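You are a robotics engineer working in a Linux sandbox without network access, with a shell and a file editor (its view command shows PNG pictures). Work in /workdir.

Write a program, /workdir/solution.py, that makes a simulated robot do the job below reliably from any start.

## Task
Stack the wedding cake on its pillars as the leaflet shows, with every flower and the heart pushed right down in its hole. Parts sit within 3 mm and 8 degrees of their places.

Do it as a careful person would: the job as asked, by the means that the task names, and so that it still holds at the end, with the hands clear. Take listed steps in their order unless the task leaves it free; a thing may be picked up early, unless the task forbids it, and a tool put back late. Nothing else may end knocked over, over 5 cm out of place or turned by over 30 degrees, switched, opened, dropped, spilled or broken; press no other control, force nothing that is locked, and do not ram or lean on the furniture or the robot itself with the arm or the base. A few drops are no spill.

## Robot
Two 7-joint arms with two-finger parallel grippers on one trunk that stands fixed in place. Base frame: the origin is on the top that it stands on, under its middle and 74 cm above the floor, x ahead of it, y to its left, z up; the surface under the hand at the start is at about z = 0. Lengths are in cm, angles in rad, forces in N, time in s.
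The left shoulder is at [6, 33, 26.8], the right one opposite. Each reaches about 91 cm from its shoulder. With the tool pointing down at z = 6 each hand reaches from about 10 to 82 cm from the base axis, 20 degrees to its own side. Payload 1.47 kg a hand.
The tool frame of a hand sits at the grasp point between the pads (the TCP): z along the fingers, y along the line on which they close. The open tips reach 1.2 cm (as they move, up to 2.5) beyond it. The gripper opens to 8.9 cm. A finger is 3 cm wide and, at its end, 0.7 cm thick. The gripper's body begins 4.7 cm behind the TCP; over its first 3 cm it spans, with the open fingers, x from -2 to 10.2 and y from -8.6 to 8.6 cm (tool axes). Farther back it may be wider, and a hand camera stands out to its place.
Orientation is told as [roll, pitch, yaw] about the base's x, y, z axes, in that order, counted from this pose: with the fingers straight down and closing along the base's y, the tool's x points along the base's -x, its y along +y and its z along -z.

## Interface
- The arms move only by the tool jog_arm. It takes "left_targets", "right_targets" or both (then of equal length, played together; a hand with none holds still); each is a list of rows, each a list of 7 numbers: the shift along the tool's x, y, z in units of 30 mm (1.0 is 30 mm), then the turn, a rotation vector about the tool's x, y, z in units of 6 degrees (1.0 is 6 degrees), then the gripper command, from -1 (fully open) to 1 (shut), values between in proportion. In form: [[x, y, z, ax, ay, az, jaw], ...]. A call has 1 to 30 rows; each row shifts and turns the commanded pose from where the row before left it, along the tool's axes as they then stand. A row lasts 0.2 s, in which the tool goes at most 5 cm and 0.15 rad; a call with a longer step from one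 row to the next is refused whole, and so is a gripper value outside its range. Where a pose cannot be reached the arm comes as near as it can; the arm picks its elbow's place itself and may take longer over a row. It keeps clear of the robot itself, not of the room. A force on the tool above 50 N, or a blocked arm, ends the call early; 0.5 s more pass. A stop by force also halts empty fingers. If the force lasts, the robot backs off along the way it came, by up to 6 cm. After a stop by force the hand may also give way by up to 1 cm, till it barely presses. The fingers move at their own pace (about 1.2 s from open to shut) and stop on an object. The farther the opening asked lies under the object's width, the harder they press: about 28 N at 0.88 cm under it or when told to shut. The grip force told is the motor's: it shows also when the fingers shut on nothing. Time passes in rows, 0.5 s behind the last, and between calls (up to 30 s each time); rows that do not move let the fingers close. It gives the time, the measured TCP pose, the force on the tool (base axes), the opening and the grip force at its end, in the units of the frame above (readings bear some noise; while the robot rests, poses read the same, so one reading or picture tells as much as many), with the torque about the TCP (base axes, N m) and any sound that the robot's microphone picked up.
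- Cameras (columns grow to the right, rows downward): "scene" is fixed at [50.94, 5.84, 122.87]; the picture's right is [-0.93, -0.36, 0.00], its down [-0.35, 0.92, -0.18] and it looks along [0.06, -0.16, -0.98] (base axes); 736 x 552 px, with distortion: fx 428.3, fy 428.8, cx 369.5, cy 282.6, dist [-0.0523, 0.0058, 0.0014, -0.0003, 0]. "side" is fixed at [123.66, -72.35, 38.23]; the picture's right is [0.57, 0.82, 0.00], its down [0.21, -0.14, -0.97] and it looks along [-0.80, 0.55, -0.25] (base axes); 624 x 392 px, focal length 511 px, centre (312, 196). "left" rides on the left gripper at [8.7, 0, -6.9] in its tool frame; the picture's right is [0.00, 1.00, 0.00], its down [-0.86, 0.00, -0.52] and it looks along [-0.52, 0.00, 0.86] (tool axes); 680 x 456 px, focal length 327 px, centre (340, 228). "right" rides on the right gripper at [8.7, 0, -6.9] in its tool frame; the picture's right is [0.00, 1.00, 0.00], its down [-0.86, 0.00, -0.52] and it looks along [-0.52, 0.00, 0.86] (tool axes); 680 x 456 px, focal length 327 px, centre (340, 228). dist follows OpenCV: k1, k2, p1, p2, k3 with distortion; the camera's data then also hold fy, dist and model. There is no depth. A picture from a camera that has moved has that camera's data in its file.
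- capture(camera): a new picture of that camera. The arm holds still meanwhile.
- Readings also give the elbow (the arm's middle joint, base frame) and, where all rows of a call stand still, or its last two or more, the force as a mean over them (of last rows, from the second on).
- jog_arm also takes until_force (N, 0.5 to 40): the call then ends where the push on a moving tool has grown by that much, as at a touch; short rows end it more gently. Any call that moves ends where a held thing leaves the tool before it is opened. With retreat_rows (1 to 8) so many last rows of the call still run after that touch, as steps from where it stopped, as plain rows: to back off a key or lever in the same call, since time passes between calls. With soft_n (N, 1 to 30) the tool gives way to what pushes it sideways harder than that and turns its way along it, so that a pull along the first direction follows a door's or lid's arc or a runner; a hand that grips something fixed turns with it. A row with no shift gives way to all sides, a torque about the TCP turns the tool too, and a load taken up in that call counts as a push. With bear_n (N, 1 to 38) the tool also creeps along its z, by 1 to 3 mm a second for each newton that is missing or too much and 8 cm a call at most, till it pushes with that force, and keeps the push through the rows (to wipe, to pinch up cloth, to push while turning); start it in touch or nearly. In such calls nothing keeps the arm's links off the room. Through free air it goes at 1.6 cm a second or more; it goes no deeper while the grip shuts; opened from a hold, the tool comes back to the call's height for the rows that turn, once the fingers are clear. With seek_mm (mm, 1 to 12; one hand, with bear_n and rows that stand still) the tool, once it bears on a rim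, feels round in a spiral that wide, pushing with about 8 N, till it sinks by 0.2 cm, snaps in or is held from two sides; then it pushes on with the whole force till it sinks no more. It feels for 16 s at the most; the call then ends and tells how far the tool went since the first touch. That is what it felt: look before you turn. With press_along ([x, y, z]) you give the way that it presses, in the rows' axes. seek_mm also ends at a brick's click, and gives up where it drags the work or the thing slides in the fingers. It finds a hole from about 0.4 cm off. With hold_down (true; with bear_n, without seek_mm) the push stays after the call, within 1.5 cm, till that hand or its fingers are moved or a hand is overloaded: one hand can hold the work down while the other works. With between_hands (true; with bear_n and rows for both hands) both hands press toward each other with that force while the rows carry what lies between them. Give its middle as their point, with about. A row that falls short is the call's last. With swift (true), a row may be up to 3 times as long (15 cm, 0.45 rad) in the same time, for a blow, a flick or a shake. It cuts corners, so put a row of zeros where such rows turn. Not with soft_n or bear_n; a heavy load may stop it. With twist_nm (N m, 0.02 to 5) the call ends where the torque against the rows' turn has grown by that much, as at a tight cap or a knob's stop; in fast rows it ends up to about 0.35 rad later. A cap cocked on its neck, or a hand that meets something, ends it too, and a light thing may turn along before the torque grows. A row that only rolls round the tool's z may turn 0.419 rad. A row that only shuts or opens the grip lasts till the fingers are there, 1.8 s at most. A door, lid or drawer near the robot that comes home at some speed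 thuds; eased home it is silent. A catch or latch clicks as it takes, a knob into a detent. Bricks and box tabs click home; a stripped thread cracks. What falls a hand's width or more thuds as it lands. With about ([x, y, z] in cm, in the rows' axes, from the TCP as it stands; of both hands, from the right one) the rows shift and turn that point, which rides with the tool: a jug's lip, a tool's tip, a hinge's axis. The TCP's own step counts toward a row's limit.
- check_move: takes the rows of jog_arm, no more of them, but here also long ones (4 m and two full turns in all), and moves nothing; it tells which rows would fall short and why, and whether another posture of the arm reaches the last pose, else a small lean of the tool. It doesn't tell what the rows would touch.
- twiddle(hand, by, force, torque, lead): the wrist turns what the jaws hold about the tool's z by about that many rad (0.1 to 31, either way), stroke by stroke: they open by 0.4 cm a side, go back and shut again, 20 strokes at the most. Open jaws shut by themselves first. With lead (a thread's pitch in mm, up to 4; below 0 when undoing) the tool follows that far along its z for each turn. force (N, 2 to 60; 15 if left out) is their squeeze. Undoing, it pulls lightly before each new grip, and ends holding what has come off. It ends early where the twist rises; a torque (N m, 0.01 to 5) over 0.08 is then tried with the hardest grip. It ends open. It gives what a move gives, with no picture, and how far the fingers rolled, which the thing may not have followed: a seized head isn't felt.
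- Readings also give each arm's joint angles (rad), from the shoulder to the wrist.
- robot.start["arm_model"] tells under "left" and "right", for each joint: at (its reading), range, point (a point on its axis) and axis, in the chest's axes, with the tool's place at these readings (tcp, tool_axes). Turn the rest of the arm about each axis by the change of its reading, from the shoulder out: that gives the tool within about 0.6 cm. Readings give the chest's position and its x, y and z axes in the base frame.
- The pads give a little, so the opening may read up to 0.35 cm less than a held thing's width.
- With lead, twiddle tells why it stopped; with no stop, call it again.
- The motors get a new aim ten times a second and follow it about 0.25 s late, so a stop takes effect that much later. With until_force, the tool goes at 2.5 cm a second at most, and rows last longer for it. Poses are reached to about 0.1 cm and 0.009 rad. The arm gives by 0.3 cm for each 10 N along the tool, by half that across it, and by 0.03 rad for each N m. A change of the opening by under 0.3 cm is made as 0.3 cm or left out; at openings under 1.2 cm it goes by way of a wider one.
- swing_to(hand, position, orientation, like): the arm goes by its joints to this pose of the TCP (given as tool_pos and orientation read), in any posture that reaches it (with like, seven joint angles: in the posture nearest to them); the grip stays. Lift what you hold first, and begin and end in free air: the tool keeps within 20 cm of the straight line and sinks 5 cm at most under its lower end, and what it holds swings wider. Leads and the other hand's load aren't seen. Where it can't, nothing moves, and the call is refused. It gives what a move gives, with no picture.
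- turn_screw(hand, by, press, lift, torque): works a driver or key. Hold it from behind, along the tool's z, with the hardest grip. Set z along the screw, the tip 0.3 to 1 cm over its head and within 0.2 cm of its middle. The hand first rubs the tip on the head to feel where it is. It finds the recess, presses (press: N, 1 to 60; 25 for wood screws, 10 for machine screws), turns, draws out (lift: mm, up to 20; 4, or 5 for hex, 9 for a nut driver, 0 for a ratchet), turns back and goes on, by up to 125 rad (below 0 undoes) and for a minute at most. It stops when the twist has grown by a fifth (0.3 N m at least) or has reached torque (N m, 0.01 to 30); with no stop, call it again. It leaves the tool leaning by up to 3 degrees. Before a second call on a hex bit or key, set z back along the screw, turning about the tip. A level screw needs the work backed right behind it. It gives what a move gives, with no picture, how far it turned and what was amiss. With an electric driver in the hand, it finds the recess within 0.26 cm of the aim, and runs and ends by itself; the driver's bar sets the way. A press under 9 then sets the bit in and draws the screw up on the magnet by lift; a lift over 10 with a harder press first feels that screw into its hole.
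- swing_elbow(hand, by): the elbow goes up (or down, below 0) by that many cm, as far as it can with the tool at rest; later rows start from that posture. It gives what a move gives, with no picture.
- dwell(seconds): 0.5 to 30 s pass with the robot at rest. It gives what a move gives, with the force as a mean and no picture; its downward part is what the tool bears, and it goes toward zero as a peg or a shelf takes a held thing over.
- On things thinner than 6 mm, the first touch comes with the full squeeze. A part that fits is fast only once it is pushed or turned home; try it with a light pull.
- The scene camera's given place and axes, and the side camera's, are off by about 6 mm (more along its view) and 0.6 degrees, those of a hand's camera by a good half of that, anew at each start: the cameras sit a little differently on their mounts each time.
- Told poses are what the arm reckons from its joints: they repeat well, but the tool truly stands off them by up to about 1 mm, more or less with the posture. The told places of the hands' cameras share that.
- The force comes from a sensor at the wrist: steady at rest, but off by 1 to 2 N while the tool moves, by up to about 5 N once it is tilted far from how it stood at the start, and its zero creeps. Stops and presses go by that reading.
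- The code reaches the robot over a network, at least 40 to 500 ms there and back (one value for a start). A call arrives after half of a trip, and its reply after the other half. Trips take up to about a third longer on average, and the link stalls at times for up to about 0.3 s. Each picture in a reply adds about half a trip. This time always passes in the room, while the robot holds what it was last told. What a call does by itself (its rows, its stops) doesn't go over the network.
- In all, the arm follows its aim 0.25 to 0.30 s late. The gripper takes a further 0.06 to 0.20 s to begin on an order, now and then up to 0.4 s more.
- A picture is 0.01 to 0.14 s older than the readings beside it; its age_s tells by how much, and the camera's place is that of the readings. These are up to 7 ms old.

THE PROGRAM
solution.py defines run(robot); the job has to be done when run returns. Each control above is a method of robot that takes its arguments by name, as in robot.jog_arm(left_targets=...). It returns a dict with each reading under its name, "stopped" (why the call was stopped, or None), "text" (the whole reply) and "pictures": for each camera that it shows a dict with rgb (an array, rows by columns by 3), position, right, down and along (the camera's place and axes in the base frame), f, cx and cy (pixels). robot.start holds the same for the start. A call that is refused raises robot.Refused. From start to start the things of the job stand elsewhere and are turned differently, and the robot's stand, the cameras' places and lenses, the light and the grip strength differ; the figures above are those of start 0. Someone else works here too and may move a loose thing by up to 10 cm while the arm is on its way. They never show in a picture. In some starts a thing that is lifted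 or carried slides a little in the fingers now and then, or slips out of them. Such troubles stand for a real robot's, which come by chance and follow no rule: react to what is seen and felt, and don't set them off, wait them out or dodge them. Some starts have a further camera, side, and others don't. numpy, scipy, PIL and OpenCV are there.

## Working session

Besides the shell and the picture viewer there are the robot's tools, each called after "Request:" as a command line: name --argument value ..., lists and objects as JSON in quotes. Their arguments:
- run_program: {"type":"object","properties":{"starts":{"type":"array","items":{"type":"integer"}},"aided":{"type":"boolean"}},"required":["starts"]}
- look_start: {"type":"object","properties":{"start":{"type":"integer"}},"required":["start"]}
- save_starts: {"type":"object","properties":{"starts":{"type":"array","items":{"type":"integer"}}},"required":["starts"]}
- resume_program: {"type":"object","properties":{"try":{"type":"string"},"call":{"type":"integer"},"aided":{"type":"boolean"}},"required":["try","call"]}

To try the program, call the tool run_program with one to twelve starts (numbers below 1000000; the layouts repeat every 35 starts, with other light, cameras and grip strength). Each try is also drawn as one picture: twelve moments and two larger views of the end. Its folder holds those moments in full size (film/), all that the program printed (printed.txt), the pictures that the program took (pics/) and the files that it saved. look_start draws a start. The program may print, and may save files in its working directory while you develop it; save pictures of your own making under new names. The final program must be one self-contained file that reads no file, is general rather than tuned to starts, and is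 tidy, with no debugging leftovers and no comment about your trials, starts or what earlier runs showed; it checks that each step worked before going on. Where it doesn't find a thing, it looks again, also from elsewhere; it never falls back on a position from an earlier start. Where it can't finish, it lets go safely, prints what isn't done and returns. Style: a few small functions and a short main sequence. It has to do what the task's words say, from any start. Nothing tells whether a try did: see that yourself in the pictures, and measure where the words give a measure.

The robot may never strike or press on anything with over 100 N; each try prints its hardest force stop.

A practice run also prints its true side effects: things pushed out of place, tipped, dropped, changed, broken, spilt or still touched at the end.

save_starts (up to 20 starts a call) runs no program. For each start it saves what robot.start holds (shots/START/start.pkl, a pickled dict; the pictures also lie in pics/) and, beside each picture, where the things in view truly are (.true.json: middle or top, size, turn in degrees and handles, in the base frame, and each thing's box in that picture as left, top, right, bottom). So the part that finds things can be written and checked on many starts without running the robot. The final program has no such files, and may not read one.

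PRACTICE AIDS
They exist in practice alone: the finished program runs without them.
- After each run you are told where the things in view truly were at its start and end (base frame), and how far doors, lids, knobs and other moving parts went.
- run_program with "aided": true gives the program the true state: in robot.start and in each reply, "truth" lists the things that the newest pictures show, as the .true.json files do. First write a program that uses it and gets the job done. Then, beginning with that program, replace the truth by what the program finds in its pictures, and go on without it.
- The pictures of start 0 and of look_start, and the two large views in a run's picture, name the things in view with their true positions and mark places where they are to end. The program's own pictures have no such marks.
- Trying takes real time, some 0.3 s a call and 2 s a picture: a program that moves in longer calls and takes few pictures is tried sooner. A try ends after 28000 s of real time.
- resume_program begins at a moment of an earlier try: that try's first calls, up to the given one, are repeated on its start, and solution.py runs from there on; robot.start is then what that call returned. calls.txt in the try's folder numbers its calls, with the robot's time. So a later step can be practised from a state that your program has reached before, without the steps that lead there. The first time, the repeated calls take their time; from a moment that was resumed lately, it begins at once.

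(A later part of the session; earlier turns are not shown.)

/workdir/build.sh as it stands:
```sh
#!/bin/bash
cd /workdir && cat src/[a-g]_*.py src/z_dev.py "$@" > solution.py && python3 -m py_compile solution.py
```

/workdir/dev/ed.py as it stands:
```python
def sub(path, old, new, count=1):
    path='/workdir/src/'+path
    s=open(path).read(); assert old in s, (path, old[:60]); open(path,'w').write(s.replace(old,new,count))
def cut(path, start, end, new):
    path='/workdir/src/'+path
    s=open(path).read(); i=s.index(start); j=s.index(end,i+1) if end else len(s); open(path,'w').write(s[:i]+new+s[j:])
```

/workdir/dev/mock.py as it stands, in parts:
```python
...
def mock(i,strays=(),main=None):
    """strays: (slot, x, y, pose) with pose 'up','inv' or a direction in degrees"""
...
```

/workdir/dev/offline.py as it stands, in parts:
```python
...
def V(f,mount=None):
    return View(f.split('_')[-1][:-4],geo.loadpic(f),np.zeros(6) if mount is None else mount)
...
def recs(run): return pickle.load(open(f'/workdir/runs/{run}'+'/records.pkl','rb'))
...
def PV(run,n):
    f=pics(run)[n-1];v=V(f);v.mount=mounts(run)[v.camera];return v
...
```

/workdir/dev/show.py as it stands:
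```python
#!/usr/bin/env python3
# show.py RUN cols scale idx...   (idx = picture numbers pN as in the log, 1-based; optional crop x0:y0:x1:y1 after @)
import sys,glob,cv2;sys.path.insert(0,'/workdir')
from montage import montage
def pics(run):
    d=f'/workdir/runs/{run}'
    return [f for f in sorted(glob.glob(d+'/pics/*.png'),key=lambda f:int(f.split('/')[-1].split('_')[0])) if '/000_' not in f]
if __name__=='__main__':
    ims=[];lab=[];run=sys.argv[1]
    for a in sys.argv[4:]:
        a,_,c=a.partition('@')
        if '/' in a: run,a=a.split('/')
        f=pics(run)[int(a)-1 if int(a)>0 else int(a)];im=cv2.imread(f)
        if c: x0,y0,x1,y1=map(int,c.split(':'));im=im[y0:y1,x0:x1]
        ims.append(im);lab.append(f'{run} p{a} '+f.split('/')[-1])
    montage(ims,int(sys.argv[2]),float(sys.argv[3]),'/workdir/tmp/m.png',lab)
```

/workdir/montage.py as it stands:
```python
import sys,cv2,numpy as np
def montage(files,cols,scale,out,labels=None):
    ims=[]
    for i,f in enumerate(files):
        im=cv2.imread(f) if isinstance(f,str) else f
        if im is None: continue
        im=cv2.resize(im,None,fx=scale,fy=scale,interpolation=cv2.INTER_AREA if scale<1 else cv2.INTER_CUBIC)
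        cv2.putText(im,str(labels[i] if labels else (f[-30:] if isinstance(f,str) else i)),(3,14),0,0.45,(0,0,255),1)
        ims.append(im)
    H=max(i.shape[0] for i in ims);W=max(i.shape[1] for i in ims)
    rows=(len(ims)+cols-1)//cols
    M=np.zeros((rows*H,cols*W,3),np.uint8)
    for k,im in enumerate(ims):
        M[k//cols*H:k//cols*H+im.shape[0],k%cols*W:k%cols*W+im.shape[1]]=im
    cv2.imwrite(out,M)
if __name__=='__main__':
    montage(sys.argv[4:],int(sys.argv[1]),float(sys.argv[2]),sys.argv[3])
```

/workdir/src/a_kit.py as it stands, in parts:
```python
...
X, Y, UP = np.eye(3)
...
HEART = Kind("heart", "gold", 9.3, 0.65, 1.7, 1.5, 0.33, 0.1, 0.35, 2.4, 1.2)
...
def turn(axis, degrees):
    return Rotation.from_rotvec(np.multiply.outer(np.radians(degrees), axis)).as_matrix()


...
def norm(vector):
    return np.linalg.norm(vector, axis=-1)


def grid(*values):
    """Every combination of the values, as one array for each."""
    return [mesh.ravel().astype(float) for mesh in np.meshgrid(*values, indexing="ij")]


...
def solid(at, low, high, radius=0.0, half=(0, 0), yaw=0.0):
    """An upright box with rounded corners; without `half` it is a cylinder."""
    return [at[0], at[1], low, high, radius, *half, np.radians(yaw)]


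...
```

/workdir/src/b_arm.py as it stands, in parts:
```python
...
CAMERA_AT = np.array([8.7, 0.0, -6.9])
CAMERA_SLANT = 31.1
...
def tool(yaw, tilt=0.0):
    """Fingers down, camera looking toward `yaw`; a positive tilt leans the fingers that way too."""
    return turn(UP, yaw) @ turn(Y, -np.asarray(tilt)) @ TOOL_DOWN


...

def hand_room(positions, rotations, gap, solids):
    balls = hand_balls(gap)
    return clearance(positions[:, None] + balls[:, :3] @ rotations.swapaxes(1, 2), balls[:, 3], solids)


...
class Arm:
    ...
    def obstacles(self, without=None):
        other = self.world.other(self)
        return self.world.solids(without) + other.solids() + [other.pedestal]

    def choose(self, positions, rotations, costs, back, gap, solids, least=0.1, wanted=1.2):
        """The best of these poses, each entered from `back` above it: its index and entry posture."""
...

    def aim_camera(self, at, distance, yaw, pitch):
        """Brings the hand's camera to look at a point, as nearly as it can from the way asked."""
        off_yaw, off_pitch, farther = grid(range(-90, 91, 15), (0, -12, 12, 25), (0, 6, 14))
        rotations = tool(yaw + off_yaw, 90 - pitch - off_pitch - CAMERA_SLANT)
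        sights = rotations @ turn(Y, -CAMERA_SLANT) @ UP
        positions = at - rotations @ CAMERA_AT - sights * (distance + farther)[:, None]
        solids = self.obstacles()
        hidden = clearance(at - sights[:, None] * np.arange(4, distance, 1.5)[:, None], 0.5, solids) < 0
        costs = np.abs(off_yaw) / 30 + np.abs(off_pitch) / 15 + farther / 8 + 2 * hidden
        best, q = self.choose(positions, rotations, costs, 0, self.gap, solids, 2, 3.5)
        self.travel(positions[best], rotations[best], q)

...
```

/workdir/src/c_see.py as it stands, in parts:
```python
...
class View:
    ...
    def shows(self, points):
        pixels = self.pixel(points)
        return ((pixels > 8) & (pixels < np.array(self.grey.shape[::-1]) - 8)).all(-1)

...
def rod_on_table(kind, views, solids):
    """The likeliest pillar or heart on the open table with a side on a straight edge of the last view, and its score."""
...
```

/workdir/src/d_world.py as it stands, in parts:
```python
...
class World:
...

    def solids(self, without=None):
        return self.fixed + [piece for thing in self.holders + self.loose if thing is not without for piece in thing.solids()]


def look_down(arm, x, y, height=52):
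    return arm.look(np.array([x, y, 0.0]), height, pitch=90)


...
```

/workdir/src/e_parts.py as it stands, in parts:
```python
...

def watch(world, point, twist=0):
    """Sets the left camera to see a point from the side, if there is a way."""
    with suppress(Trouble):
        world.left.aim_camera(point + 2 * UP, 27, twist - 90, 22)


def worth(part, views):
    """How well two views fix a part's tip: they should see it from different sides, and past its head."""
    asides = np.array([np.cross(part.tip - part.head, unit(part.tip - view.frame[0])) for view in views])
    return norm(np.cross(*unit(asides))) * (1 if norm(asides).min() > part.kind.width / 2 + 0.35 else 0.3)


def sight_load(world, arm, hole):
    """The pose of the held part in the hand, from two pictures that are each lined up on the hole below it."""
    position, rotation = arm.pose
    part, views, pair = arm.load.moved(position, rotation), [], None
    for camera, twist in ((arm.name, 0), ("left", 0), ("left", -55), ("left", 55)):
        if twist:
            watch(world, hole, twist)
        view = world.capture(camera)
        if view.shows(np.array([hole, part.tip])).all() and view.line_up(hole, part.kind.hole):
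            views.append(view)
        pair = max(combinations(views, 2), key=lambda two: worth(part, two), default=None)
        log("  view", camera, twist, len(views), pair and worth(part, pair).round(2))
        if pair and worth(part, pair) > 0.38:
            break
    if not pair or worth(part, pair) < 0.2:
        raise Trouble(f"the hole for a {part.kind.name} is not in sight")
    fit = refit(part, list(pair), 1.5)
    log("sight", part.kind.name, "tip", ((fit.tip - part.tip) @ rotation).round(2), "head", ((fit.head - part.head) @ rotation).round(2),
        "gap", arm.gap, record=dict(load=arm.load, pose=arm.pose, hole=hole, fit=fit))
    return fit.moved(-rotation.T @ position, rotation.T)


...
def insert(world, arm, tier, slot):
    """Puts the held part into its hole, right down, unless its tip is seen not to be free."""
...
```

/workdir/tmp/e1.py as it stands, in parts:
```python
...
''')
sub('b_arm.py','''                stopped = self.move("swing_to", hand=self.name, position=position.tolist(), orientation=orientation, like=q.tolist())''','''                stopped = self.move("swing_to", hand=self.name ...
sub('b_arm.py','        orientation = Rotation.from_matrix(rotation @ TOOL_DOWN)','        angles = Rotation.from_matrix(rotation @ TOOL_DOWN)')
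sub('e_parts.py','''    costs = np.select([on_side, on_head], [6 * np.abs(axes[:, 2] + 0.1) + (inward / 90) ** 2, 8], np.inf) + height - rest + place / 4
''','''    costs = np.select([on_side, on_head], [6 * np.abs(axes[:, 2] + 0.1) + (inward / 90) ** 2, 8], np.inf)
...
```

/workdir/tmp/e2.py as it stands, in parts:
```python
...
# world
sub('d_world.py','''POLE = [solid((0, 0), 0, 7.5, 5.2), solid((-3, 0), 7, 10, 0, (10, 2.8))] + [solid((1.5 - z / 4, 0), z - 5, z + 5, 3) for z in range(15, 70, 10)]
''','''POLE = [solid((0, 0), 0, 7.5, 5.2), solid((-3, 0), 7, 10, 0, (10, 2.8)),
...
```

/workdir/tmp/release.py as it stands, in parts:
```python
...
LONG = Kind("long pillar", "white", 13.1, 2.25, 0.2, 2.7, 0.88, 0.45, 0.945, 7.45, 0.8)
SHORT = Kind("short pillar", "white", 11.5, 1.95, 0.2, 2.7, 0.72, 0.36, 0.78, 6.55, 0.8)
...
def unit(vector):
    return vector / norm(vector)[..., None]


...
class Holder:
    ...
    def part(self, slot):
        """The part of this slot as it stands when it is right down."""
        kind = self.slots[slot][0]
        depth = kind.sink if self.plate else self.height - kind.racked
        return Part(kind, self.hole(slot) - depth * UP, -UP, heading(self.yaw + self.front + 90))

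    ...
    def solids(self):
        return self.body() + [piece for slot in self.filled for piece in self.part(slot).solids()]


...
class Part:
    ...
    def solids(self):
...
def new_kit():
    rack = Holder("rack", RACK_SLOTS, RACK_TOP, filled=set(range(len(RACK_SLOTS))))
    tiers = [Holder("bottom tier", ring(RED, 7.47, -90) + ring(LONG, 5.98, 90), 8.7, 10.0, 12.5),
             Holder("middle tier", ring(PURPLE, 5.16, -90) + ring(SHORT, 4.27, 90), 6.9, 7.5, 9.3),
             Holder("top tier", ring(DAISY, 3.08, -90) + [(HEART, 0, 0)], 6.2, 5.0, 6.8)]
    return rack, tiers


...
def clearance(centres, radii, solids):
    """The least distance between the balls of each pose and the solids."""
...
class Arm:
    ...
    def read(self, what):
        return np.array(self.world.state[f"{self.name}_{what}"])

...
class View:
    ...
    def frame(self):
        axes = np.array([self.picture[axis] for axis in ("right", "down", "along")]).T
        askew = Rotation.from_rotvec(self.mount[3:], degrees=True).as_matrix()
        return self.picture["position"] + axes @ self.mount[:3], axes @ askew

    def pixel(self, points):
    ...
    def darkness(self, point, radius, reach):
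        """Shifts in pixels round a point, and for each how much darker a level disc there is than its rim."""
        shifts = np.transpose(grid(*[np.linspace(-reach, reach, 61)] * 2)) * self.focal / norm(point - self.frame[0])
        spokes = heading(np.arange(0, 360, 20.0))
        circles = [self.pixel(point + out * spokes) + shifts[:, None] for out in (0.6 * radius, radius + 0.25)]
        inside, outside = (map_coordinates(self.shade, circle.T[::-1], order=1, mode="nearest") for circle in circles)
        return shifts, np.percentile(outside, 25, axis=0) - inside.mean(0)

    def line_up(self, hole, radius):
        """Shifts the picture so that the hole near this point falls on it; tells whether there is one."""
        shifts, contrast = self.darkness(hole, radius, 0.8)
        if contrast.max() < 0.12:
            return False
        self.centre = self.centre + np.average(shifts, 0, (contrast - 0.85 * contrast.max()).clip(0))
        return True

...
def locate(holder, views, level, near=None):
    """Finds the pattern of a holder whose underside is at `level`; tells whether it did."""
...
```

```bash
cd /workdir && ./build.sh && cat > tmp/r1.py <<'E'
exec(open('/workdir/dev/offline.py').read())
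d='runs/028_start946990/pics/'
rack,(b,m,t)=new_kit()
z=8.7-LONG.sink+LONG.length; z2=z+6.9-SHORT.sink+SHORT.length; print(z,z2,z2+6.2)
t.base=np.array([46.7,-6.5,z2]);t.yaw=0
vs=[V(d+f+'.png') for f in('430_right','432_right','405_right')]
t.filled={0,1,2}
print(locate(t,vs[1:2],z2,t.base),t.base,t.yaw)
hole=t.hole(3);ims=[];lab=[]
for f in ('405_right','406_left','410_right','411_left','415_right','416_left','421_right','422_left','426_right','427_left','435_right','436_left','440_right','441_left','446_right','447_left','451_right','452_left','456_right','457_left'):
    v=V(d+f+'.png');c0=v.centre.copy();p0=v.pixel(hole)
    sh,con=v.darkness(hole,.35,.8);ok=v.line_up(hole,.35);p1=v.pixel(hole)
    o=v.frame[0];ray=hole+unit(o-hole)*np.arange(1,12,.25)[:,None]
    cl=clearance(ray[None],0,[s for k in t.filled for s in t.part(k).solids()])
    print(f,ok,con.max().round(2),(v.centre-c0).round(1),'clear',cl.round(2),'pitch',np.degrees(np.arcsin(unit(o-hole)[2])).round())
    k=4;half=35;M=np.array([[k,0,k*(half-p0[0])],[0,k,k*(half-p0[1])]])
    im=cv2.warpAffine(np.ascontiguousarray(v.picture['rgb'][...,::-1]),M,(2*half*k,2*half*k),flags=cv2.INTER_CUBIC)
    cv2.circle(im,tuple(np.round(M@[*p0,1]).astype(int)),2,(255,0,0),-1);cv2.circle(im,tuple(np.round(M@[*p1,1]).astype(int)),2,(0,0,255),-1)
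    ims.append(im);lab.append(f)
montage(ims,6,1,'/workdir/tmp/m.png',lab)
E
python3 tmp/r1.py; python3 dev/release.py >/dev/null; cmp solution.py tmp/release_028.py
```

```text
14.349999999999998 26.2 32.4
False [46.7 -6.5 26.2] 0
405_right True 1.36 [-5.7  2.5] clear [1.27] pitch 63.0
406_left True 0.46 [ 8.  -8.7] clear [1.47] pitch 26.0
410_right True 1.35 [-6.1  2.3] clear [1.17] pitch 59.0
411_left True 0.56 [-0.7 -5.1] clear [0.79] pitch 26.0
415_right True 1.42 [-5.9  2.2] clear [1.28] pitch 63.0
416_left True 0.4 [-7.2 -9. ] clear [0.78] pitch 26.0
421_right True 0.45 [-3.8 13. ] clear [1.41] pitch 69.0
422_left True 0.77 [-0.8 -4.9] clear [0.79] pitch 26.0
426_right True 1.32 [-6.   2.2] clear [1.26] pitch 63.0
427_left True 0.45 [ 7.7 -8.9] clear [1.47] pitch 26.0
435_right True 1.34 [-6.3  1.8] clear [1.17] pitch 58.0
436_left True 0.43 [ 7.8 -8.9] clear [1.47] pitch 26.0
440_right True 1.31 [-6.5  1.8] clear [1.04] pitch 51.0
441_left True 0.64 [-0.4 -4.7] clear [0.79] pitch 26.0
446_right True 1.15 [-5.1  1.8] clear [1.35] pitch 58.0
447_left True 0.37 [-7.1 -8.9] clear [0.8] pitch 26.0
451_right True 1.27 [-4.4  1.9] clear [1.48] pitch 62.0
452_left True 0.55 [-0.4 -5.1] clear [0.79] pitch 26.0
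456_right True 1.15 [-4.2  1.7] clear [1.48] pitch 58.0
457_left True 0.41 [ 7.9 -8.7] clear [1.47] pitch 26.0
```

View /workdir/tmp/m.png

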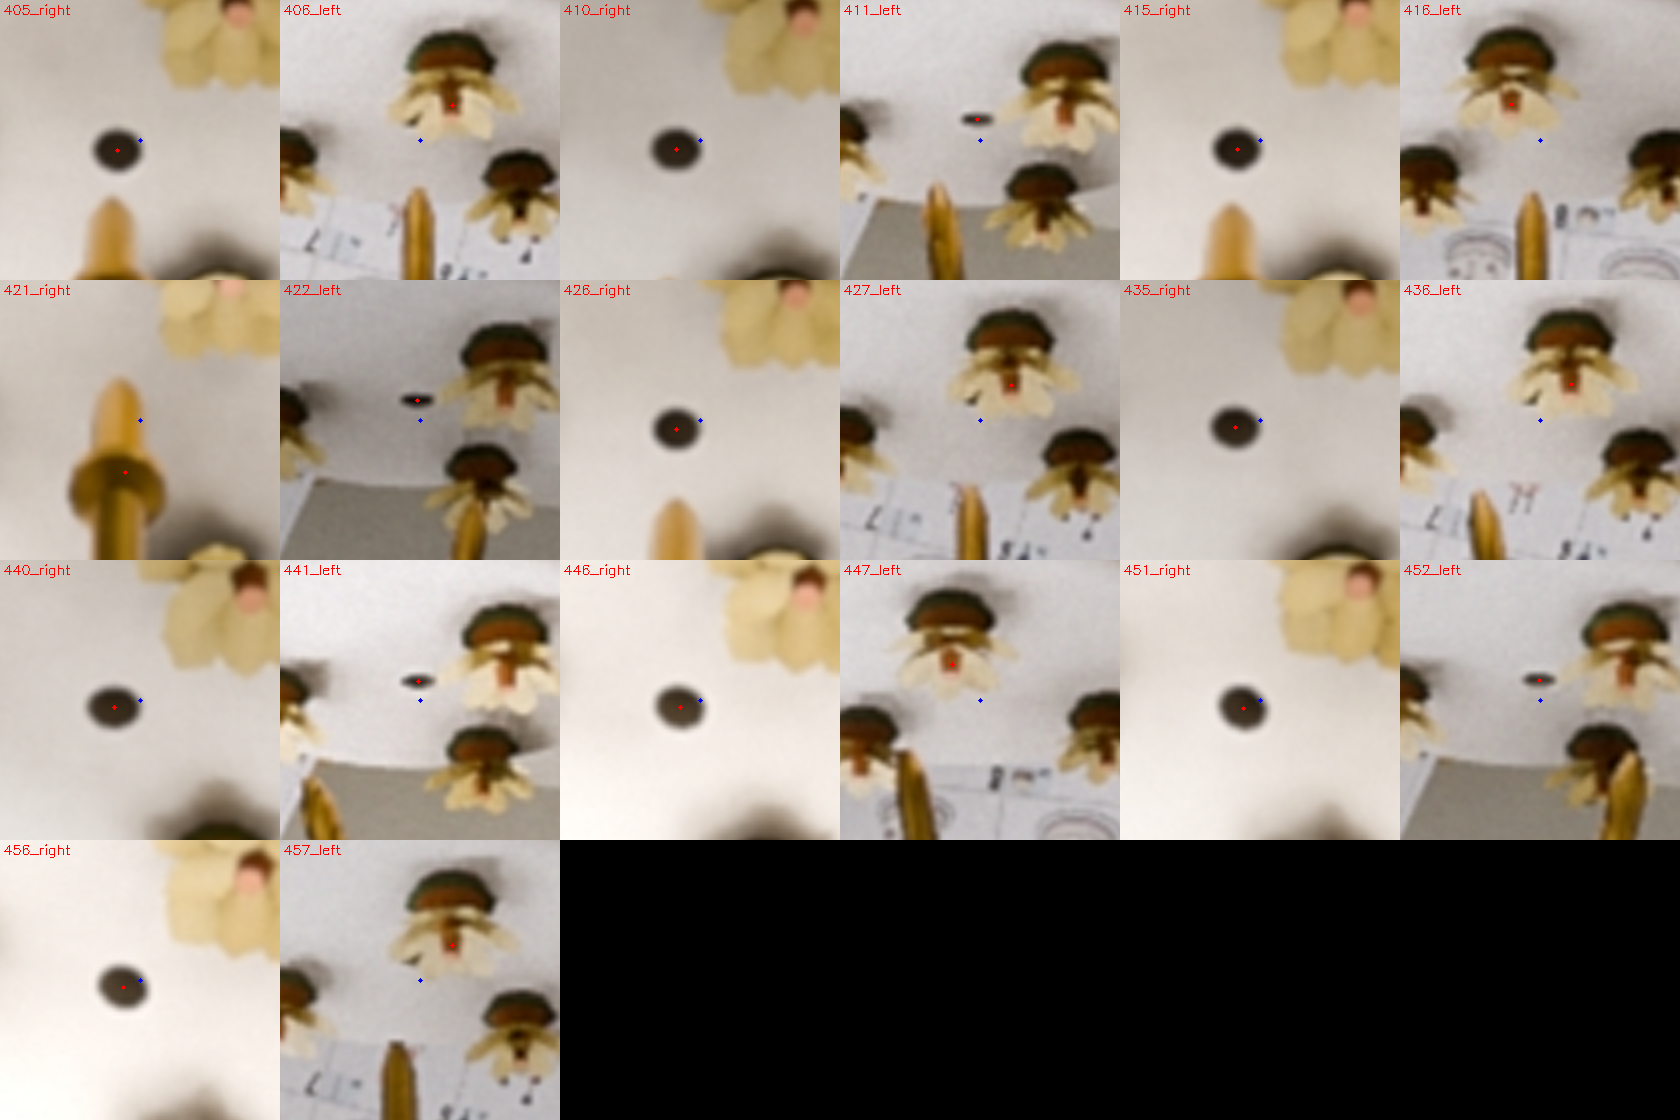

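```bash
cd /workdir && cat dev/mock.py; cat src/z_dev.py; cat tmp/q6.py; cat dev/ed.py
```

```text
# kinematic stand-in for the robot: checks planning only
exec(open('/workdir/dev/offline.py').read())
import os;os.chdir('/workdir')
class Fake:
    class Refused(Exception): pass
    def __init__(s,i):
        s.start=geo.load(i);s.ch={n:Chain(s.start,n) for n in('left','right')};s.q={n:np.array(s.start[n+'_joint angles']) for n in s.ch}
        s.gap={n:8.87 for n in s.ch};s.block=0;s.t=0;s.cpu=time.process_time();s.notes=[];s.w=0
        for c in s.ch.values():
            c.low[3]=0.05;c.low[6],c.high[6]=-3,3;c.high[0]=3
    def pose(s,n): return [v[0] for v in s.ch[n].forward(s.q[n][None])[:2]]
    def reply(s,dt,stopped=None):
        now=time.process_time();s.t+=dt+.3+now-s.cpu;s.cpu=now;r=dict(stopped=stopped,t=s.t)
        for n in s.ch:
            p,R=s.pose(n);r.update({n+'_tool_pos':p,n+'_orientation':Rotation.from_matrix(R@TOOL_DOWN).as_euler('xyz'),n+'_joint angles':s.q[n],n+'_finger_gap':s.gap[n],n+'_finger_force':0,n+'_contact_force':np.array([0,0,-s.w])})
        return r
    def swing_to(s,hand,position,orientation,like):
        R=Rotation.from_euler('xyz',orientation).as_matrix()@TOOL_DOWN
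        q,ok=s.ch[hand].inverse(np.array([position]),R[None],np.array([like]),10)
        if not ok[0]: raise s.Refused('no ik')
        if 'W' in globals() and W.robot is s:
            arm=getattr(W,hand);oth=W.other(arm);(c,),rad=oth.body(s.q[oth.name][None]);raw=[solid(a,a[2]-r,a[2]+r,r) for a,r in zip(c,rad) if r>.75]
            room=clearance(*arm.body(np.linspace(s.q[hand],q[0],12)),raw);s.least=min(getattr(s,'least',99),room[1:].min())
            if room[1:].min()<3: s.notes.append(f'{s.t:.0f}s {hand} near {room.min():.1f}')
        d=np.abs(q[0]-s.q[hand]).max();s.q[hand]=q[0];return s.reply(1+d*1.1)
    def jog_arm(s,left_targets=None,right_targets=None,**g):
        dt=.5
        for n,rows in(('left',left_targets),('right',right_targets)):
            if not rows: continue
            p,R=s.pose(n);dt=.5
            for r in rows:
                p=p+R@np.array(r[:3])*3;R=R@Rotation.from_rotvec(np.array(r[3:6])*6,degrees=True).as_matrix()
                q,ok=s.ch[n].inverse(p[None],R[None],s.q[n][None],6);s.q[n]=q[0];dt+=max(.2,norm(np.array(r[:3]))*3/2.5*('until_force' in g))
                if not ok[0]: s.notes.append(f'short {n} {p.round()}')
                want=(1-r[6])*8.87/2
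                if n=='right' and want>s.block+.3 and s.gap[n]<=s.block+.01: s.block=0
                new=max(want,s.block*(n=='right'));dt+=abs(new-s.gap[n])*.14+.4*(abs(new-s.gap[n])>.1);s.gap[n]=new
        return s.reply(dt)
    def dwell(s,seconds): return s.reply(seconds+.5)
    def check_move(s,**k): return dict(text="every row is in reach")
    def capture(s,camera):
        p,R=s.pose(camera);A=R@turn(Y,-CAMERA_SLANT)
        return dict(s.reply(.2),pictures={camera:dict(rgb=np.zeros((456,680,3),np.uint8)[:],f=327,cx=340,cy=228,position=p+R@CAMERA_AT,right=A[:,1],down=-A[:,0],along=A[:,2])})
def layout(i):
    T={t['name']:t for t in geo.truth(i)};return [(np.array(T[n]['centre'][:2]),T[n]['yaw']) for n in('bottom cake tier','middle cake tier','top cake tier')]
LEAF=[solid(np.array([37,-34])+u*np.array([21,-32])+v*np.array([-.836,-.548])*16,0,v*26+3,4.5) for u in np.linspace(0,1,9) for v in np.linspace(.15,.95,4)]
def mock(i,strays=(),main=None):
    """strays: (slot, x, y, pose) with pose 'up','inv' or a direction in degrees"""
    G=globals();r=Fake(i);L=layout(i);off={10:(-3.6,-3.5),16:(-3.6,-3.5),18:(-3.6,-3.5),29:(-3.6,-3.5),31:(-3.6,-3.5),21:(-7.1,0)}.get(i,(0,0))
    true=[]
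    for slot,x,y,how in strays:
        k=RACK_SLOTS[slot][0]
        a=-UP if how=='up' else UP if how=='inv' else (heading(how)*np.cos(.38)-UP*np.sin(.38) if k in FLOWERS else heading(how))
        hz=k.length-k.head if how=='up' else k.head if how=='inv' else k.width/2 if k is not HEART else .45
        true.append(Part(k,np.array([x,y,hz])+a*(k.length-k.head),a,UP if k is HEART else X))
    def locate_holders(w):
        look_down(w.right,56,-20);look_down(w.left,29,14);G['W']=w
        w.rack.base=np.array([65.05+off[0],-28.28+off[1],0]);w.rack.yaw=135
        for t,(c,y),z in zip(w.tiers,L,(0,4,4)): t.base=np.array([*c,z]);t.yaw=y%120
        return []
    def map_leaflet(w):
        x,y,_=w.right.shoulder;[look_down(w.right,x+a,y+b,58) for a,b in((48,-12),(41,-4),(33,3))];w.fixed+=LEAF
    def occupancy(h,v): return set(h.filled)-({s[0] for s in strays} if not h.plate else set()),({s[0] for s in strays} if not h.plate else set(range(len(h.slots))))-(set(h.filled) if h.plate else set())
    def spot_loose(w,views):
        if len(views)>1:
            while true: w.loose.append(true.pop())
    def heads(a,b,kind,known=()): return [p.head for p in G['W'].loose if p.kind is kind]
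    def flower_at(head,kind,views):
        p=min(G['W'].loose,key=lambda p:norm(p.head-head));a=p.axis
        if abs(a[2])<.6 and kind in FLOWERS:
            a=heading(bearing(a))*np.cos(.38)-UP*np.sin(.38);return Part(kind,np.array([*p.head[:2],kind.width/2])+a*(kind.length-kind.head),a,X)
        return Part(kind,p.tip.copy(),a,p.face)
    real_pick=G.setdefault('REAL_PICK',G['pick'])
    def pick(w,arm,part,solids):
        f=arm.fingers
        def fingers(g):
            if g<grip_place(part)[1]: r.block=grip_place(part)[1]
            f(g)
        arm.fingers=fingers
        try: real_pick(w,arm,part,solids)
        finally: del arm.fingers
    Cradle.weight=lambda s:(s.world.call('dwell',seconds=.5),4*getattr(s,'n',0),setattr(s,'n',1))[1]
    View.has=lambda s,p:p.kind is not HEART or p.tip[2]<20;View.coloured=lambda s,p:1.;View.line_up=lambda s,h,r:True
    real_press=G.setdefault('REAL_PRESS',G['press'])
    real_push=G.setdefault('REAL_PUSH',G['push_in'])
    lines=[]
    def log(*w,record=None,say=False): lines.append(f'{r.t:.0f}s '+' '.join(map(str,w)))
    G.update(holes_show=lambda *a:True,locate_holders=locate_holders,map_leaflet=map_leaflet,occupancy=occupancy,refine=lambda *a:None,locate=lambda *a:True,spot_loose=spot_loose,heads=heads,flower_at=flower_at,
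             refit=lambda p,v,r:p,pick=pick,log=log,dump=lambda w:None,press=lambda *a:real_press(*a) or True,push_in=lambda arm,*a:min(real_push(arm,*a),arm.load.kind.sink))
    World.call=_plain_call
    t=time.process_time()
    try: (main or run)(r)
    except Exception as e:
        import traceback;lines.append('CRASH '+traceback.format_exc()[-600:])
    return lines,r,time.process_time()-t
if __name__=='__main__':
    for i in map(int,sys.argv[1:]):
        lines,r,t=mock(i)
        print(i,f'sim {r.t:.0f} cpu {t:.0f} least {r.least:.1f}',r.notes[:3],[l for l in lines if any(k in l for k in('RETRY','TROUBLE','CRASH','unusable'))],flush=True)
    if len(sys.argv)==2: print('\n'.join(l[:170] for l in lines))
import pickle as _pickle
import time as _time
_LOG = {"calls": 0, "t": 0, "records": [], "shots": 0, "began": _time.time(), "truth": None}
np.set_printoptions(suppress=True, legacy="1.25")
_plain_call = World.call


def _counted(self, control, **arguments):
    try:
        reply = _plain_call(self, control, **arguments)
    except Refusal as error:
        log("REFUSED", control, str(error)[20:70], np.round(arguments.get("position", 0), 1), np.round(arguments.get("like", 0), 2))
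        raise
    if _LOG["t"] > 1000:
        raise TimeoutError("practice limit")
    _LOG["calls"] += 1
    _LOG["shots"] += control == "capture"
    _LOG["t"] = reply.get("t") or _LOG["t"]
    if control == "capture" and reply.get("truth") is not None:
        _LOG["records"].append((_LOG["shots"], ("truth",), reply["truth"]))
    if reply.get("stopped") and "changed by as much as was asked" not in reply["stopped"]:
        log("STOPPED", control, reply["stopped"][:200], "gap", reply.get("right_finger_gap"), "load", bool(self.right.load))
    if reply.get("sound"):
        log("SOUND", reply["sound"], say=True)
    return reply


World.call = _counted


def dump(world):
    return dict(state={k: v for k, v in world.state.items() if k != "pictures"}, holders=[(h.base, h.yaw, h.front, set(h.filled)) for h in (world.rack, *world.tiers)],
                fixed=list(world.fixed), mounts=world.mounts, asked=(world.left.asked, world.right.asked), load=world.right.load, loose=list(world.loose))


def _plain(v):
    return dict(vars(v), kind=v.kind.name) if isinstance(v, Part) else [_plain(x) for x in v] if isinstance(v, list) else v


def log(*words, record=None, say=False):
    stamp = f"[{_LOG['calls']}|p{_LOG['shots']}|{_LOG['t']:.0f}s|{(_time.time() - _LOG['began']) / 60:.0f}m]"
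    with open("log.txt", "a") as file:
        print(stamp, *words, file=file)
    if say:
        print(stamp, *words)
    if record is not None:
        _LOG["records"].append((_LOG["shots"], tuple(map(str, words[:2])), {k: _plain(v) for k, v in record.items()}))
        _pickle.dump(_LOG["records"], open("records.pkl", "wb"))


_job = run


def run(robot):
    import traceback
    try:
        _job(robot)
    except Exception:
        log("CRASH", traceback.format_exc()[-1200:])
        print("CRASH", traceback.format_exc()[-120:])
import sys;sys.argv=sys.argv[:1]+sys.argv[1:]
src=open('/workdir/dev/mock.py').read().split("if __name__")[0]
src=src.replace("s.notes.append(f'short {n} {p.round()}')","s.notes.append(f'{s.t:.0f}s short {n} {p.round()} err {norm(s.pose(n)[0]-p):.2f} q {q[0].round(2)}')")
exec(src)
def only_stack(r):
    w=World(r);b,m,t=w.tiers
    try:
        survey(w)
        for lo,hi in((b,m),(m,t)):
            lo.filled=set(range(6));watch(w,lo.hole(5));w.rack.filled-=set(w.rack.slots_for(lo.slots[0][0])+w.rack.slots_for(lo.slots[3][0]));remeasure(w,lo,w.right)
            stack(w,hi,lo)
    except Trouble as e:
        import traceback;log('TROUBLE',traceback.format_exc()[-400:])
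for i in map(int,sys.argv[1:]):
    lines,r,t=mock(i,main=only_stack)
    print(i,round(r.least,1),[l.split('spin')[1] for l in lines if 'carry' in l and 'spin' in l],[l for l in lines if 'order' in l],r.notes[:1],r.notes[-1:],[l for l in lines if 'TROUBLE' in l or 'CRASH' in l],flush=True)
def sub(path, old, new, count=1):
    path='/workdir/src/'+path
    s=open(path).read(); assert old in s, (path, old[:60]); open(path,'w').write(s.replace(old,new,count))
def cut(path, start, end, new):
    path='/workdir/src/'+path
    s=open(path).read(); i=s.index(start); j=s.index(end,i+1) if end else len(s); open(path,'w').write(s[:i]+new+s[j:])
```

```bash
cd /workdir && cp -r src tmp/src_028 && python3 - <<'E'
import sys;sys.path.insert(0,'dev')
from ed import sub,cut
sub('b_arm.py','''def hand_room(positions''','''def screened(point, eyes, solids, beyond):
    """Whether something stands between a point and each eye, more than `beyond` away from the point."""
    return clearance(np.linspace(point + beyond * unit(eyes - point), eyes, 40, axis=-2), 0.5, solids) < 0


def hand_room(positions''')
cut('b_arm.py','    def aim_camera(','        best, q = self.choose(positions, rotations, costs, 0,','''    def aim_camera(self, at, distance, yaw, pitch, hole=None):
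        """Brings the hand's camera to look at a point, as nearly as it can from the way asked and with `hole` in sight."""
        off_yaw, off_pitch, farther = grid(range(-90, 91, 15), (0, -12, 12, 25), (0, 6, 14))
        rotations, solids = tool(yaw + off_yaw, 90 - pitch - off_pitch - CAMERA_SLANT), self.obstacles()
        sights = rotations @ turn(Y, -CAMERA_SLANT) @ UP
        eyes = at - sights * (distance + farther)[:, None]
        costs = np.abs(off_yaw) / 30 + np.abs(off_pitch) / 15 + farther / 8 + 2 * screened(at, at - sights * distance, solids, 4)
        if hole is not None:
            costs += 4 * self.world.hides(hole, eyes)
        positions = eyes - rotations @ CAMERA_AT
''')
sub('d_world.py','''    def solids(self, without=None):
        return self.fixed + [piece for thing in self.holders + self.loose if thing is not without for piece in thing.solids()]
''','''    def solids(self, without=None):
        return self.fixed + [piece for thing in self.holders + self.loose if thing is not without for piece in thing.solids()]

    def hides(self, hole, eyes):
        """Whether a flower, a pillar or anything else that is known covers a hole as seen from each eye."""
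        return screened(hole, eyes, self.solids(), 1.5)
''')
cut('e_parts.py','def watch(','def worth(','''def watch(world, hole, twist=0):
    """Sets the left camera to see a hole, and what hangs over it, from the side if there is a way."""
    with suppress(Trouble):
        world.left.aim_camera(hole + 2 * UP, 27, twist - 90, 22, hole)


''')
sub('e_parts.py','''        if view.shows(np.array([hole, part.tip])).all() and view.line_up(hole, part.kind.hole):
''','''        in_sight = view.shows(np.array([hole, part.tip])).all() and not world.hides(hole, view.frame[0])
        if in_sight and view.line_up(hole, part.kind.hole):
''')
E
./build.sh && cat > tmp/r2.py <<'E'
exec(open('/workdir/dev/offline.py').read())
# every sighting of the logged runs: would the new test have rejected its views, and how did the line-up go there?
ims=[];lab=[];n_all=n_rej=0
for run in sorted(glob.glob('/workdir/runs/02[4-7]_*')):
    run=run.split('/')[-1]
    try: R=recs(run)
    except Exception: continue
    end=[r[2] for r in R if r[1][0]=='end']
    if not end: continue
    rack,tiers=new_kit()
    for h,(b,y,f,fl) in zip(tiers,end[0]['holders'][1:]): h.base,h.yaw,h.filled=b,y,set()
    for n,w,r in R:
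        if w[0]!='sight': continue
        hole=r['hole'];t,k=min(((t,k) for t in tiers for k in range(len(t.slots))),key=lambda tk:norm(tk[0].hole(tk[1])-hole))
        t.filled.discard(k)
        for m in (n-1,n):
            v=PV(run,m);n_all+=1
            if screened(hole,v.frame[0],t.solids(),1.5):
                n_rej+=1;p0=v.pixel(hole);c0=v.centre.copy();con=v.darkness(hole,t.slots[k][0].hole,.8)[1].max();v.line_up(hole,t.slots[k][0].hole);p1=v.pixel(hole)
                kk=3;half=28;M=np.array([[kk,0,kk*(half-p0[0])],[0,kk,kk*(half-p0[1])]])
                im=cv2.warpAffine(np.ascontiguousarray(v.picture['rgb'][...,::-1]),M,(2*half*kk,2*half*kk),flags=cv2.INTER_CUBIC)
                cv2.circle(im,tuple(np.round(M@[*p0,1]).astype(int)),2,(255,0,0),-1);cv2.circle(im,tuple(np.round(M@[*p1,1]).astype(int)),2,(0,0,255),-1)
                ims.append(im);lab.append(f'{run[9:]} {v.camera[0]} {con:.2f}')
        t.filled.add(k)
print(n_all,n_rej)
montage(ims[:60],10,1,'/workdir/tmp/m.png',lab[:60])
E
python3 tmp/r2.py
```

```text
552 36
```

View /workdir/tmp/m.png

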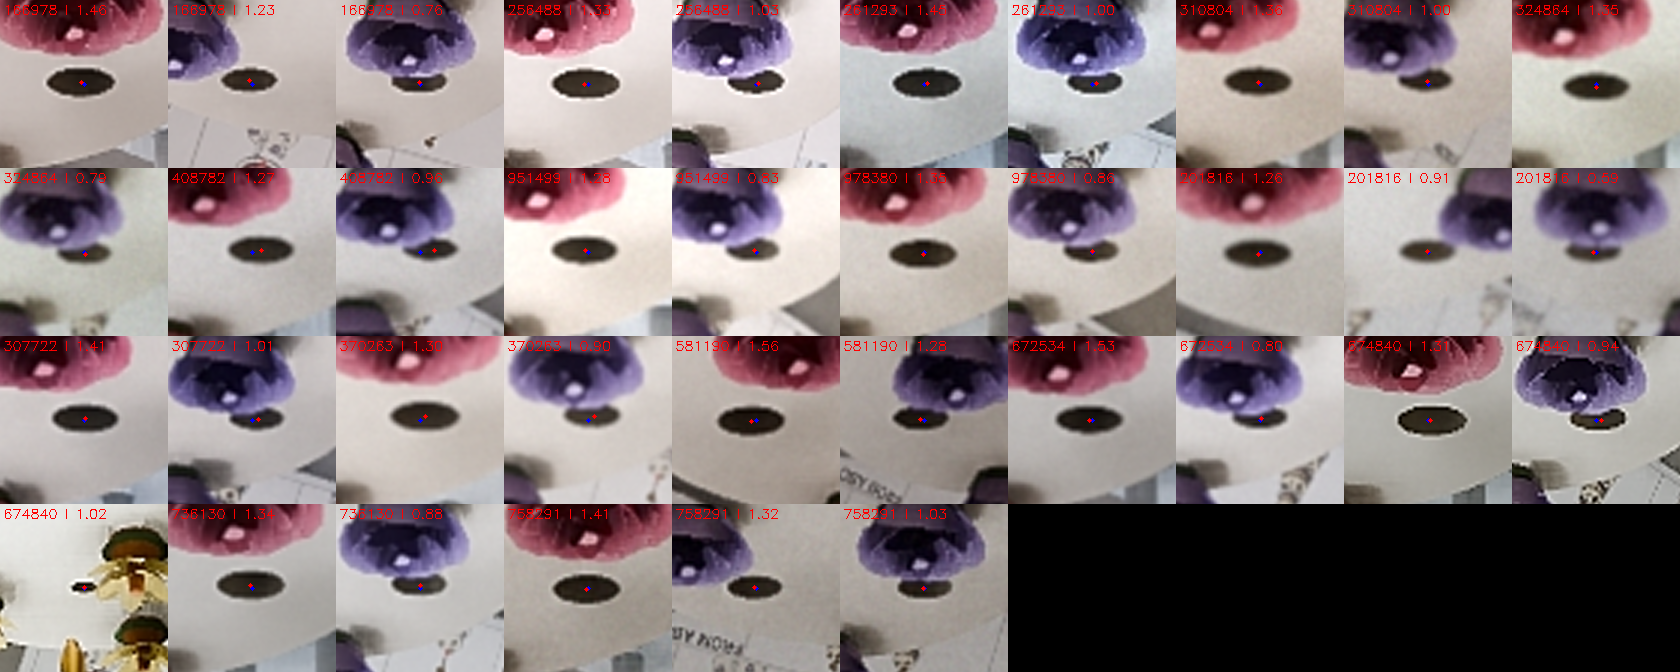

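```bash
cd /workdir && nproc && cat > tmp/q7.py <<'E'
import sys
exec(open('/workdir/dev/mock.py').read().split("if __name__")[0])
for i in map(int,sys.argv[1:]):
    lines,r,t=mock(i)
    v=[l.split() for l in lines if ' view ' in l]
    extra=sum(x[3]!='0' for x in v); skipped=sum(x[2]=='left' and x[3]=='0' and x[4]!='2' for x in v)
    print(i,f'sim {r.t:.0f} cpu {t:.0f} least {r.least:.1f} extra {extra} skipped {skipped}',r.notes[:2],[l[:150] for l in lines if any(k in l for k in('RETRY','TROUBLE','CRASH','unusable'))],flush=True)
E
export OMP_NUM_THREADS=1 OPENBLAS_NUM_THREADS=1; time (seq 0 34 | xargs -P $(nproc) -n 3 python3 tmp/q7.py | sort -n)
```

```text
2
Still running in the background as job /tmp/bash_jobs.1000/0566b872ec69 (pid 10289).
```

```bash
cd /workdir && A=""; for s in 749389 327963 885732 446206 826871 883560 782786 642887 68282 569022 924913; do A="$A 028_start$s/-1@220:110:460:340"; done; python3 dev/show.py 028_start749389 6 1.1 $A
```

```text
(no output)
```

View /workdir/tmp/m.png

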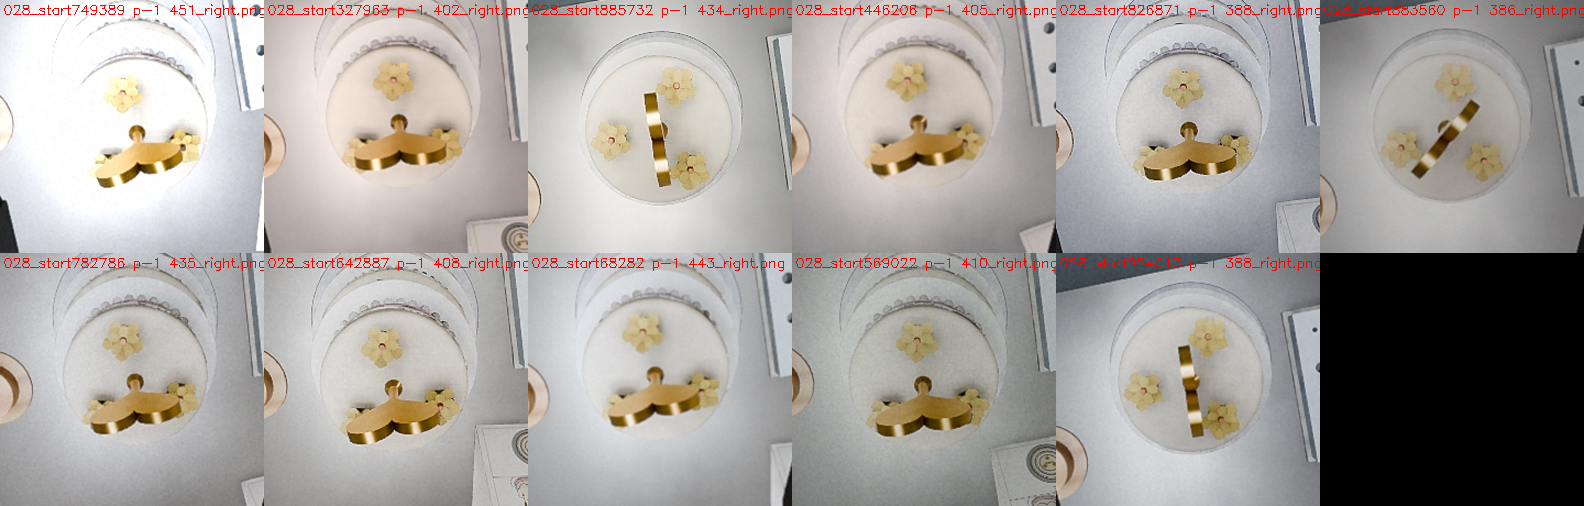

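```bash
cd /workdir && cat > tmp/r3.py <<'E'
exec(open('/workdir/dev/offline.py').read())
d='runs/028_start946990/pics/'
fs=['472_right','474_right','476_right','478_right','480_right','482_right','484_right','486_right','489_right','491_right','493_right','495_right','497_right','499_right','501_right']
vs=[V(d+f+'.png') for f in fs]
montage([np.ascontiguousarray(v.picture['rgb'][...,::-1]) for v in vs],5,0.45,'/workdir/tmp/m.png',fs)
for k in range(0,13):
    p,s=rod_on_table(HEART,vs[k:k+3],[solid((70, 70), 0, 1, 0, (52, 150), 45)]);print(fs[k],p and (p.tip.round(2),p.axis.round(2)),round(s,2))
E
python3 tmp/r3.py
```

```text
472_right (array([ 51.37, -39.46,   0.33]), array([ 0.88, -0.47, -0.  ])) 0.35
474_right (array([ 45.42, -35.13,   0.33]), array([-0.87,  0.5 ,  0.  ])) 0.5
476_right (array([ 44.41, -34.28,   0.33]), array([-0.83,  0.56, -0.  ])) 0.28
478_right (array([ 53.6 , -39.57,   0.33]), array([ 0.91, -0.41, -0.  ])) 0.32
480_right (array([ 52.06, -39.2 ,   0.33]), array([ 0.93, -0.37, -0.  ])) 0.46
482_right (array([ 44.86, -35.36,   0.33]), array([-0.89,  0.45, -0.  ])) 0.27
484_right (array([ 45.63, -35.15,   0.33]), array([-0.86,  0.52, -0.  ])) 0.48
486_right (array([ 52.88, -39.81,   0.33]), array([ 0.84, -0.54,  0.  ])) 0.38
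489_right (array([ 52.12, -39.14,   0.33]), array([ 0.93, -0.38, -0.  ])) 0.47
491_right (array([ 52.14, -39.44,   0.33]), array([ 0.91, -0.41, -0.  ])) 0.42
493_right (array([ 44.79, -33.43,   0.33]), array([-0.72,  0.69,  0.  ])) 0.35
495_right (array([ 52.53, -39.39,   0.33]), array([ 0.84, -0.54,  0.  ])) 0.49
497_right (array([ 53.48, -40.37,   0.33]), array([ 0.81, -0.59,  0.  ])) 0.24
```

View /workdir/tmp/m.png

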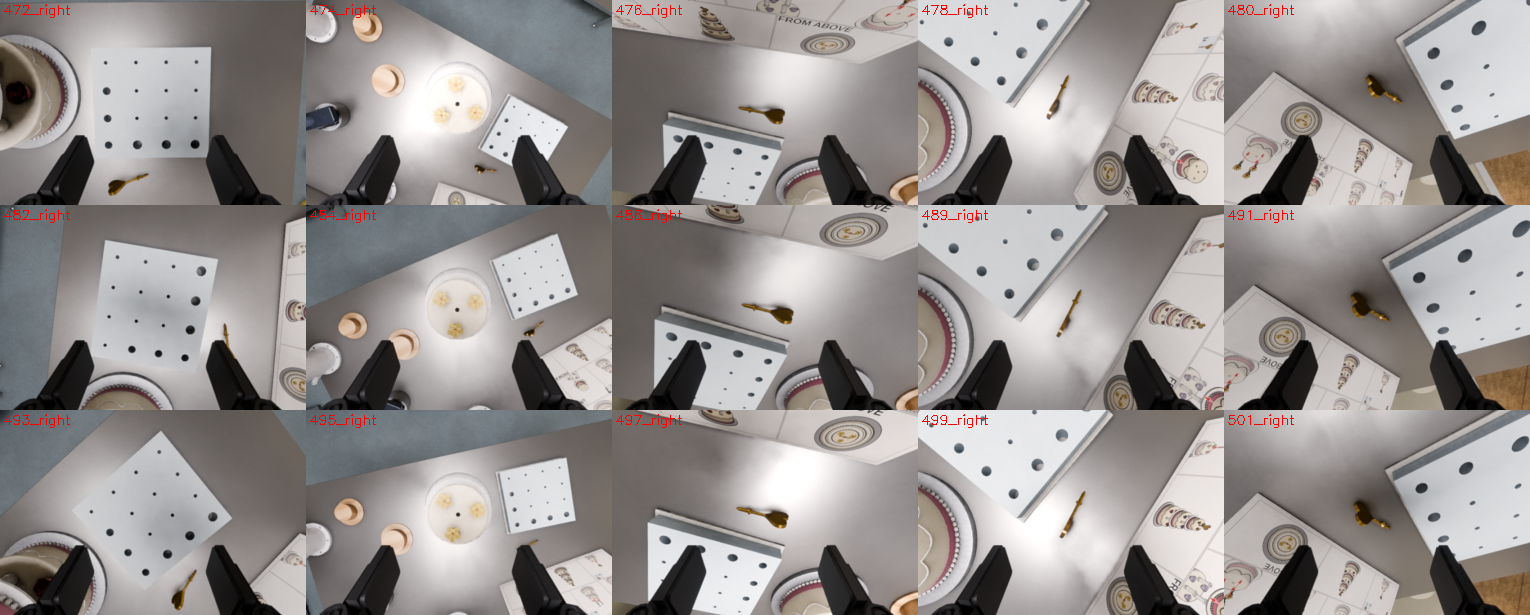

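```bash
cat /tmp/bash_jobs.1000/0566b872ec69/stdout /tmp/bash_jobs.1000/0566b872ec69/stderr | cut -c1-260
```

```text
2
0 sim 595 cpu 28 least 6.6 extra 0 skipped 0 [] []
1 sim 604 cpu 27 least 4.7 extra 0 skipped 0 [] []
2 sim 590 cpu 27 least 6.6 extra 0 skipped 0 [] []
3 sim 609 cpu 26 least 3.1 extra 0 skipped 0 [] []
4 sim 603 cpu 25 least 6.6 extra 0 skipped 0 [] []
5 sim 591 cpu 26 least 4.8 extra 0 skipped 0 [] []
6 sim 597 cpu 28 least 4.8 extra 0 skipped 0 [] []
7 sim 606 cpu 27 least 4.8 extra 0 skipped 0 [] []
8 sim 609 cpu 29 least 6.6 extra 0 skipped 0 [] []
9 sim 607 cpu 29 least 4.8 extra 0 skipped 0 [] []
10 sim 609 cpu 30 least 4.8 extra 0 skipped 0 [] []
11 sim 605 cpu 28 least 4.8 extra 0 skipped 0 [] []
12 sim 608 cpu 31 least 5.3 extra 0 skipped 0 [] []
13 sim 594 cpu 30 least 4.8 extra 0 skipped 0 [] []
14 sim 604 cpu 28 least 4.8 extra 0 skipped 0 [] []
15 sim 603 cpu 29 least 5.4 extra 0 skipped 0 [] []
16 sim 611 cpu 30 least 4.8 extra 0 skipped 0 [] []
17 sim 603 cpu 28 least 6.6 extra 0 skipped 0 [] []
18 sim 608 cpu 28 least 4.8 extra 0 skipped 0 [] []
19 sim 588 cpu 26 least 4.8 extra 0 skipped 0 [] []
20 sim 596 cpu 28 least 4.7 extra 0 skipped 0 [] []
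21 sim 610 cpu 28 least 5.9 extra 0 skipped 0 [] []
22 sim 601 cpu 30 least 4.8 extra 0 skipped 0 [] []
23 sim 608 cpu 30 least 6.6 extra 0 skipped 0 [] []
24 sim 601 cpu 29 least 4.3 extra 0 skipped 0 [] []
25 sim 593 cpu 30 least 4.8 extra 0 skipped 0 [] []
26 sim 603 cpu 31 least 4.8 extra 0 skipped 0 [] []
27 sim 609 cpu 32 least 4.8 extra 0 skipped 0 [] []
28 sim 612 cpu 32 least 4.8 extra 0 skipped 0 [] []
29 sim 609 cpu 30 least 4.8 extra 0 skipped 0 [] []
30 sim 610 cpu 32 least 6.0 extra 0 skipped 0 [] []
31 sim 610 cpu 31 least 4.8 extra 0 skipped 0 [] []
32 sim 603 cpu 32 least 4.8 extra 0 skipped 0 [] []
33 sim 608 cpu 34 least 4.8 extra 0 skipped 0 [] []
34 sim 599 cpu 30 least 4.8 extra 0 skipped 0 [] []

real	17m10.320s
user	16m9.067s
sys	0m57.334s
```

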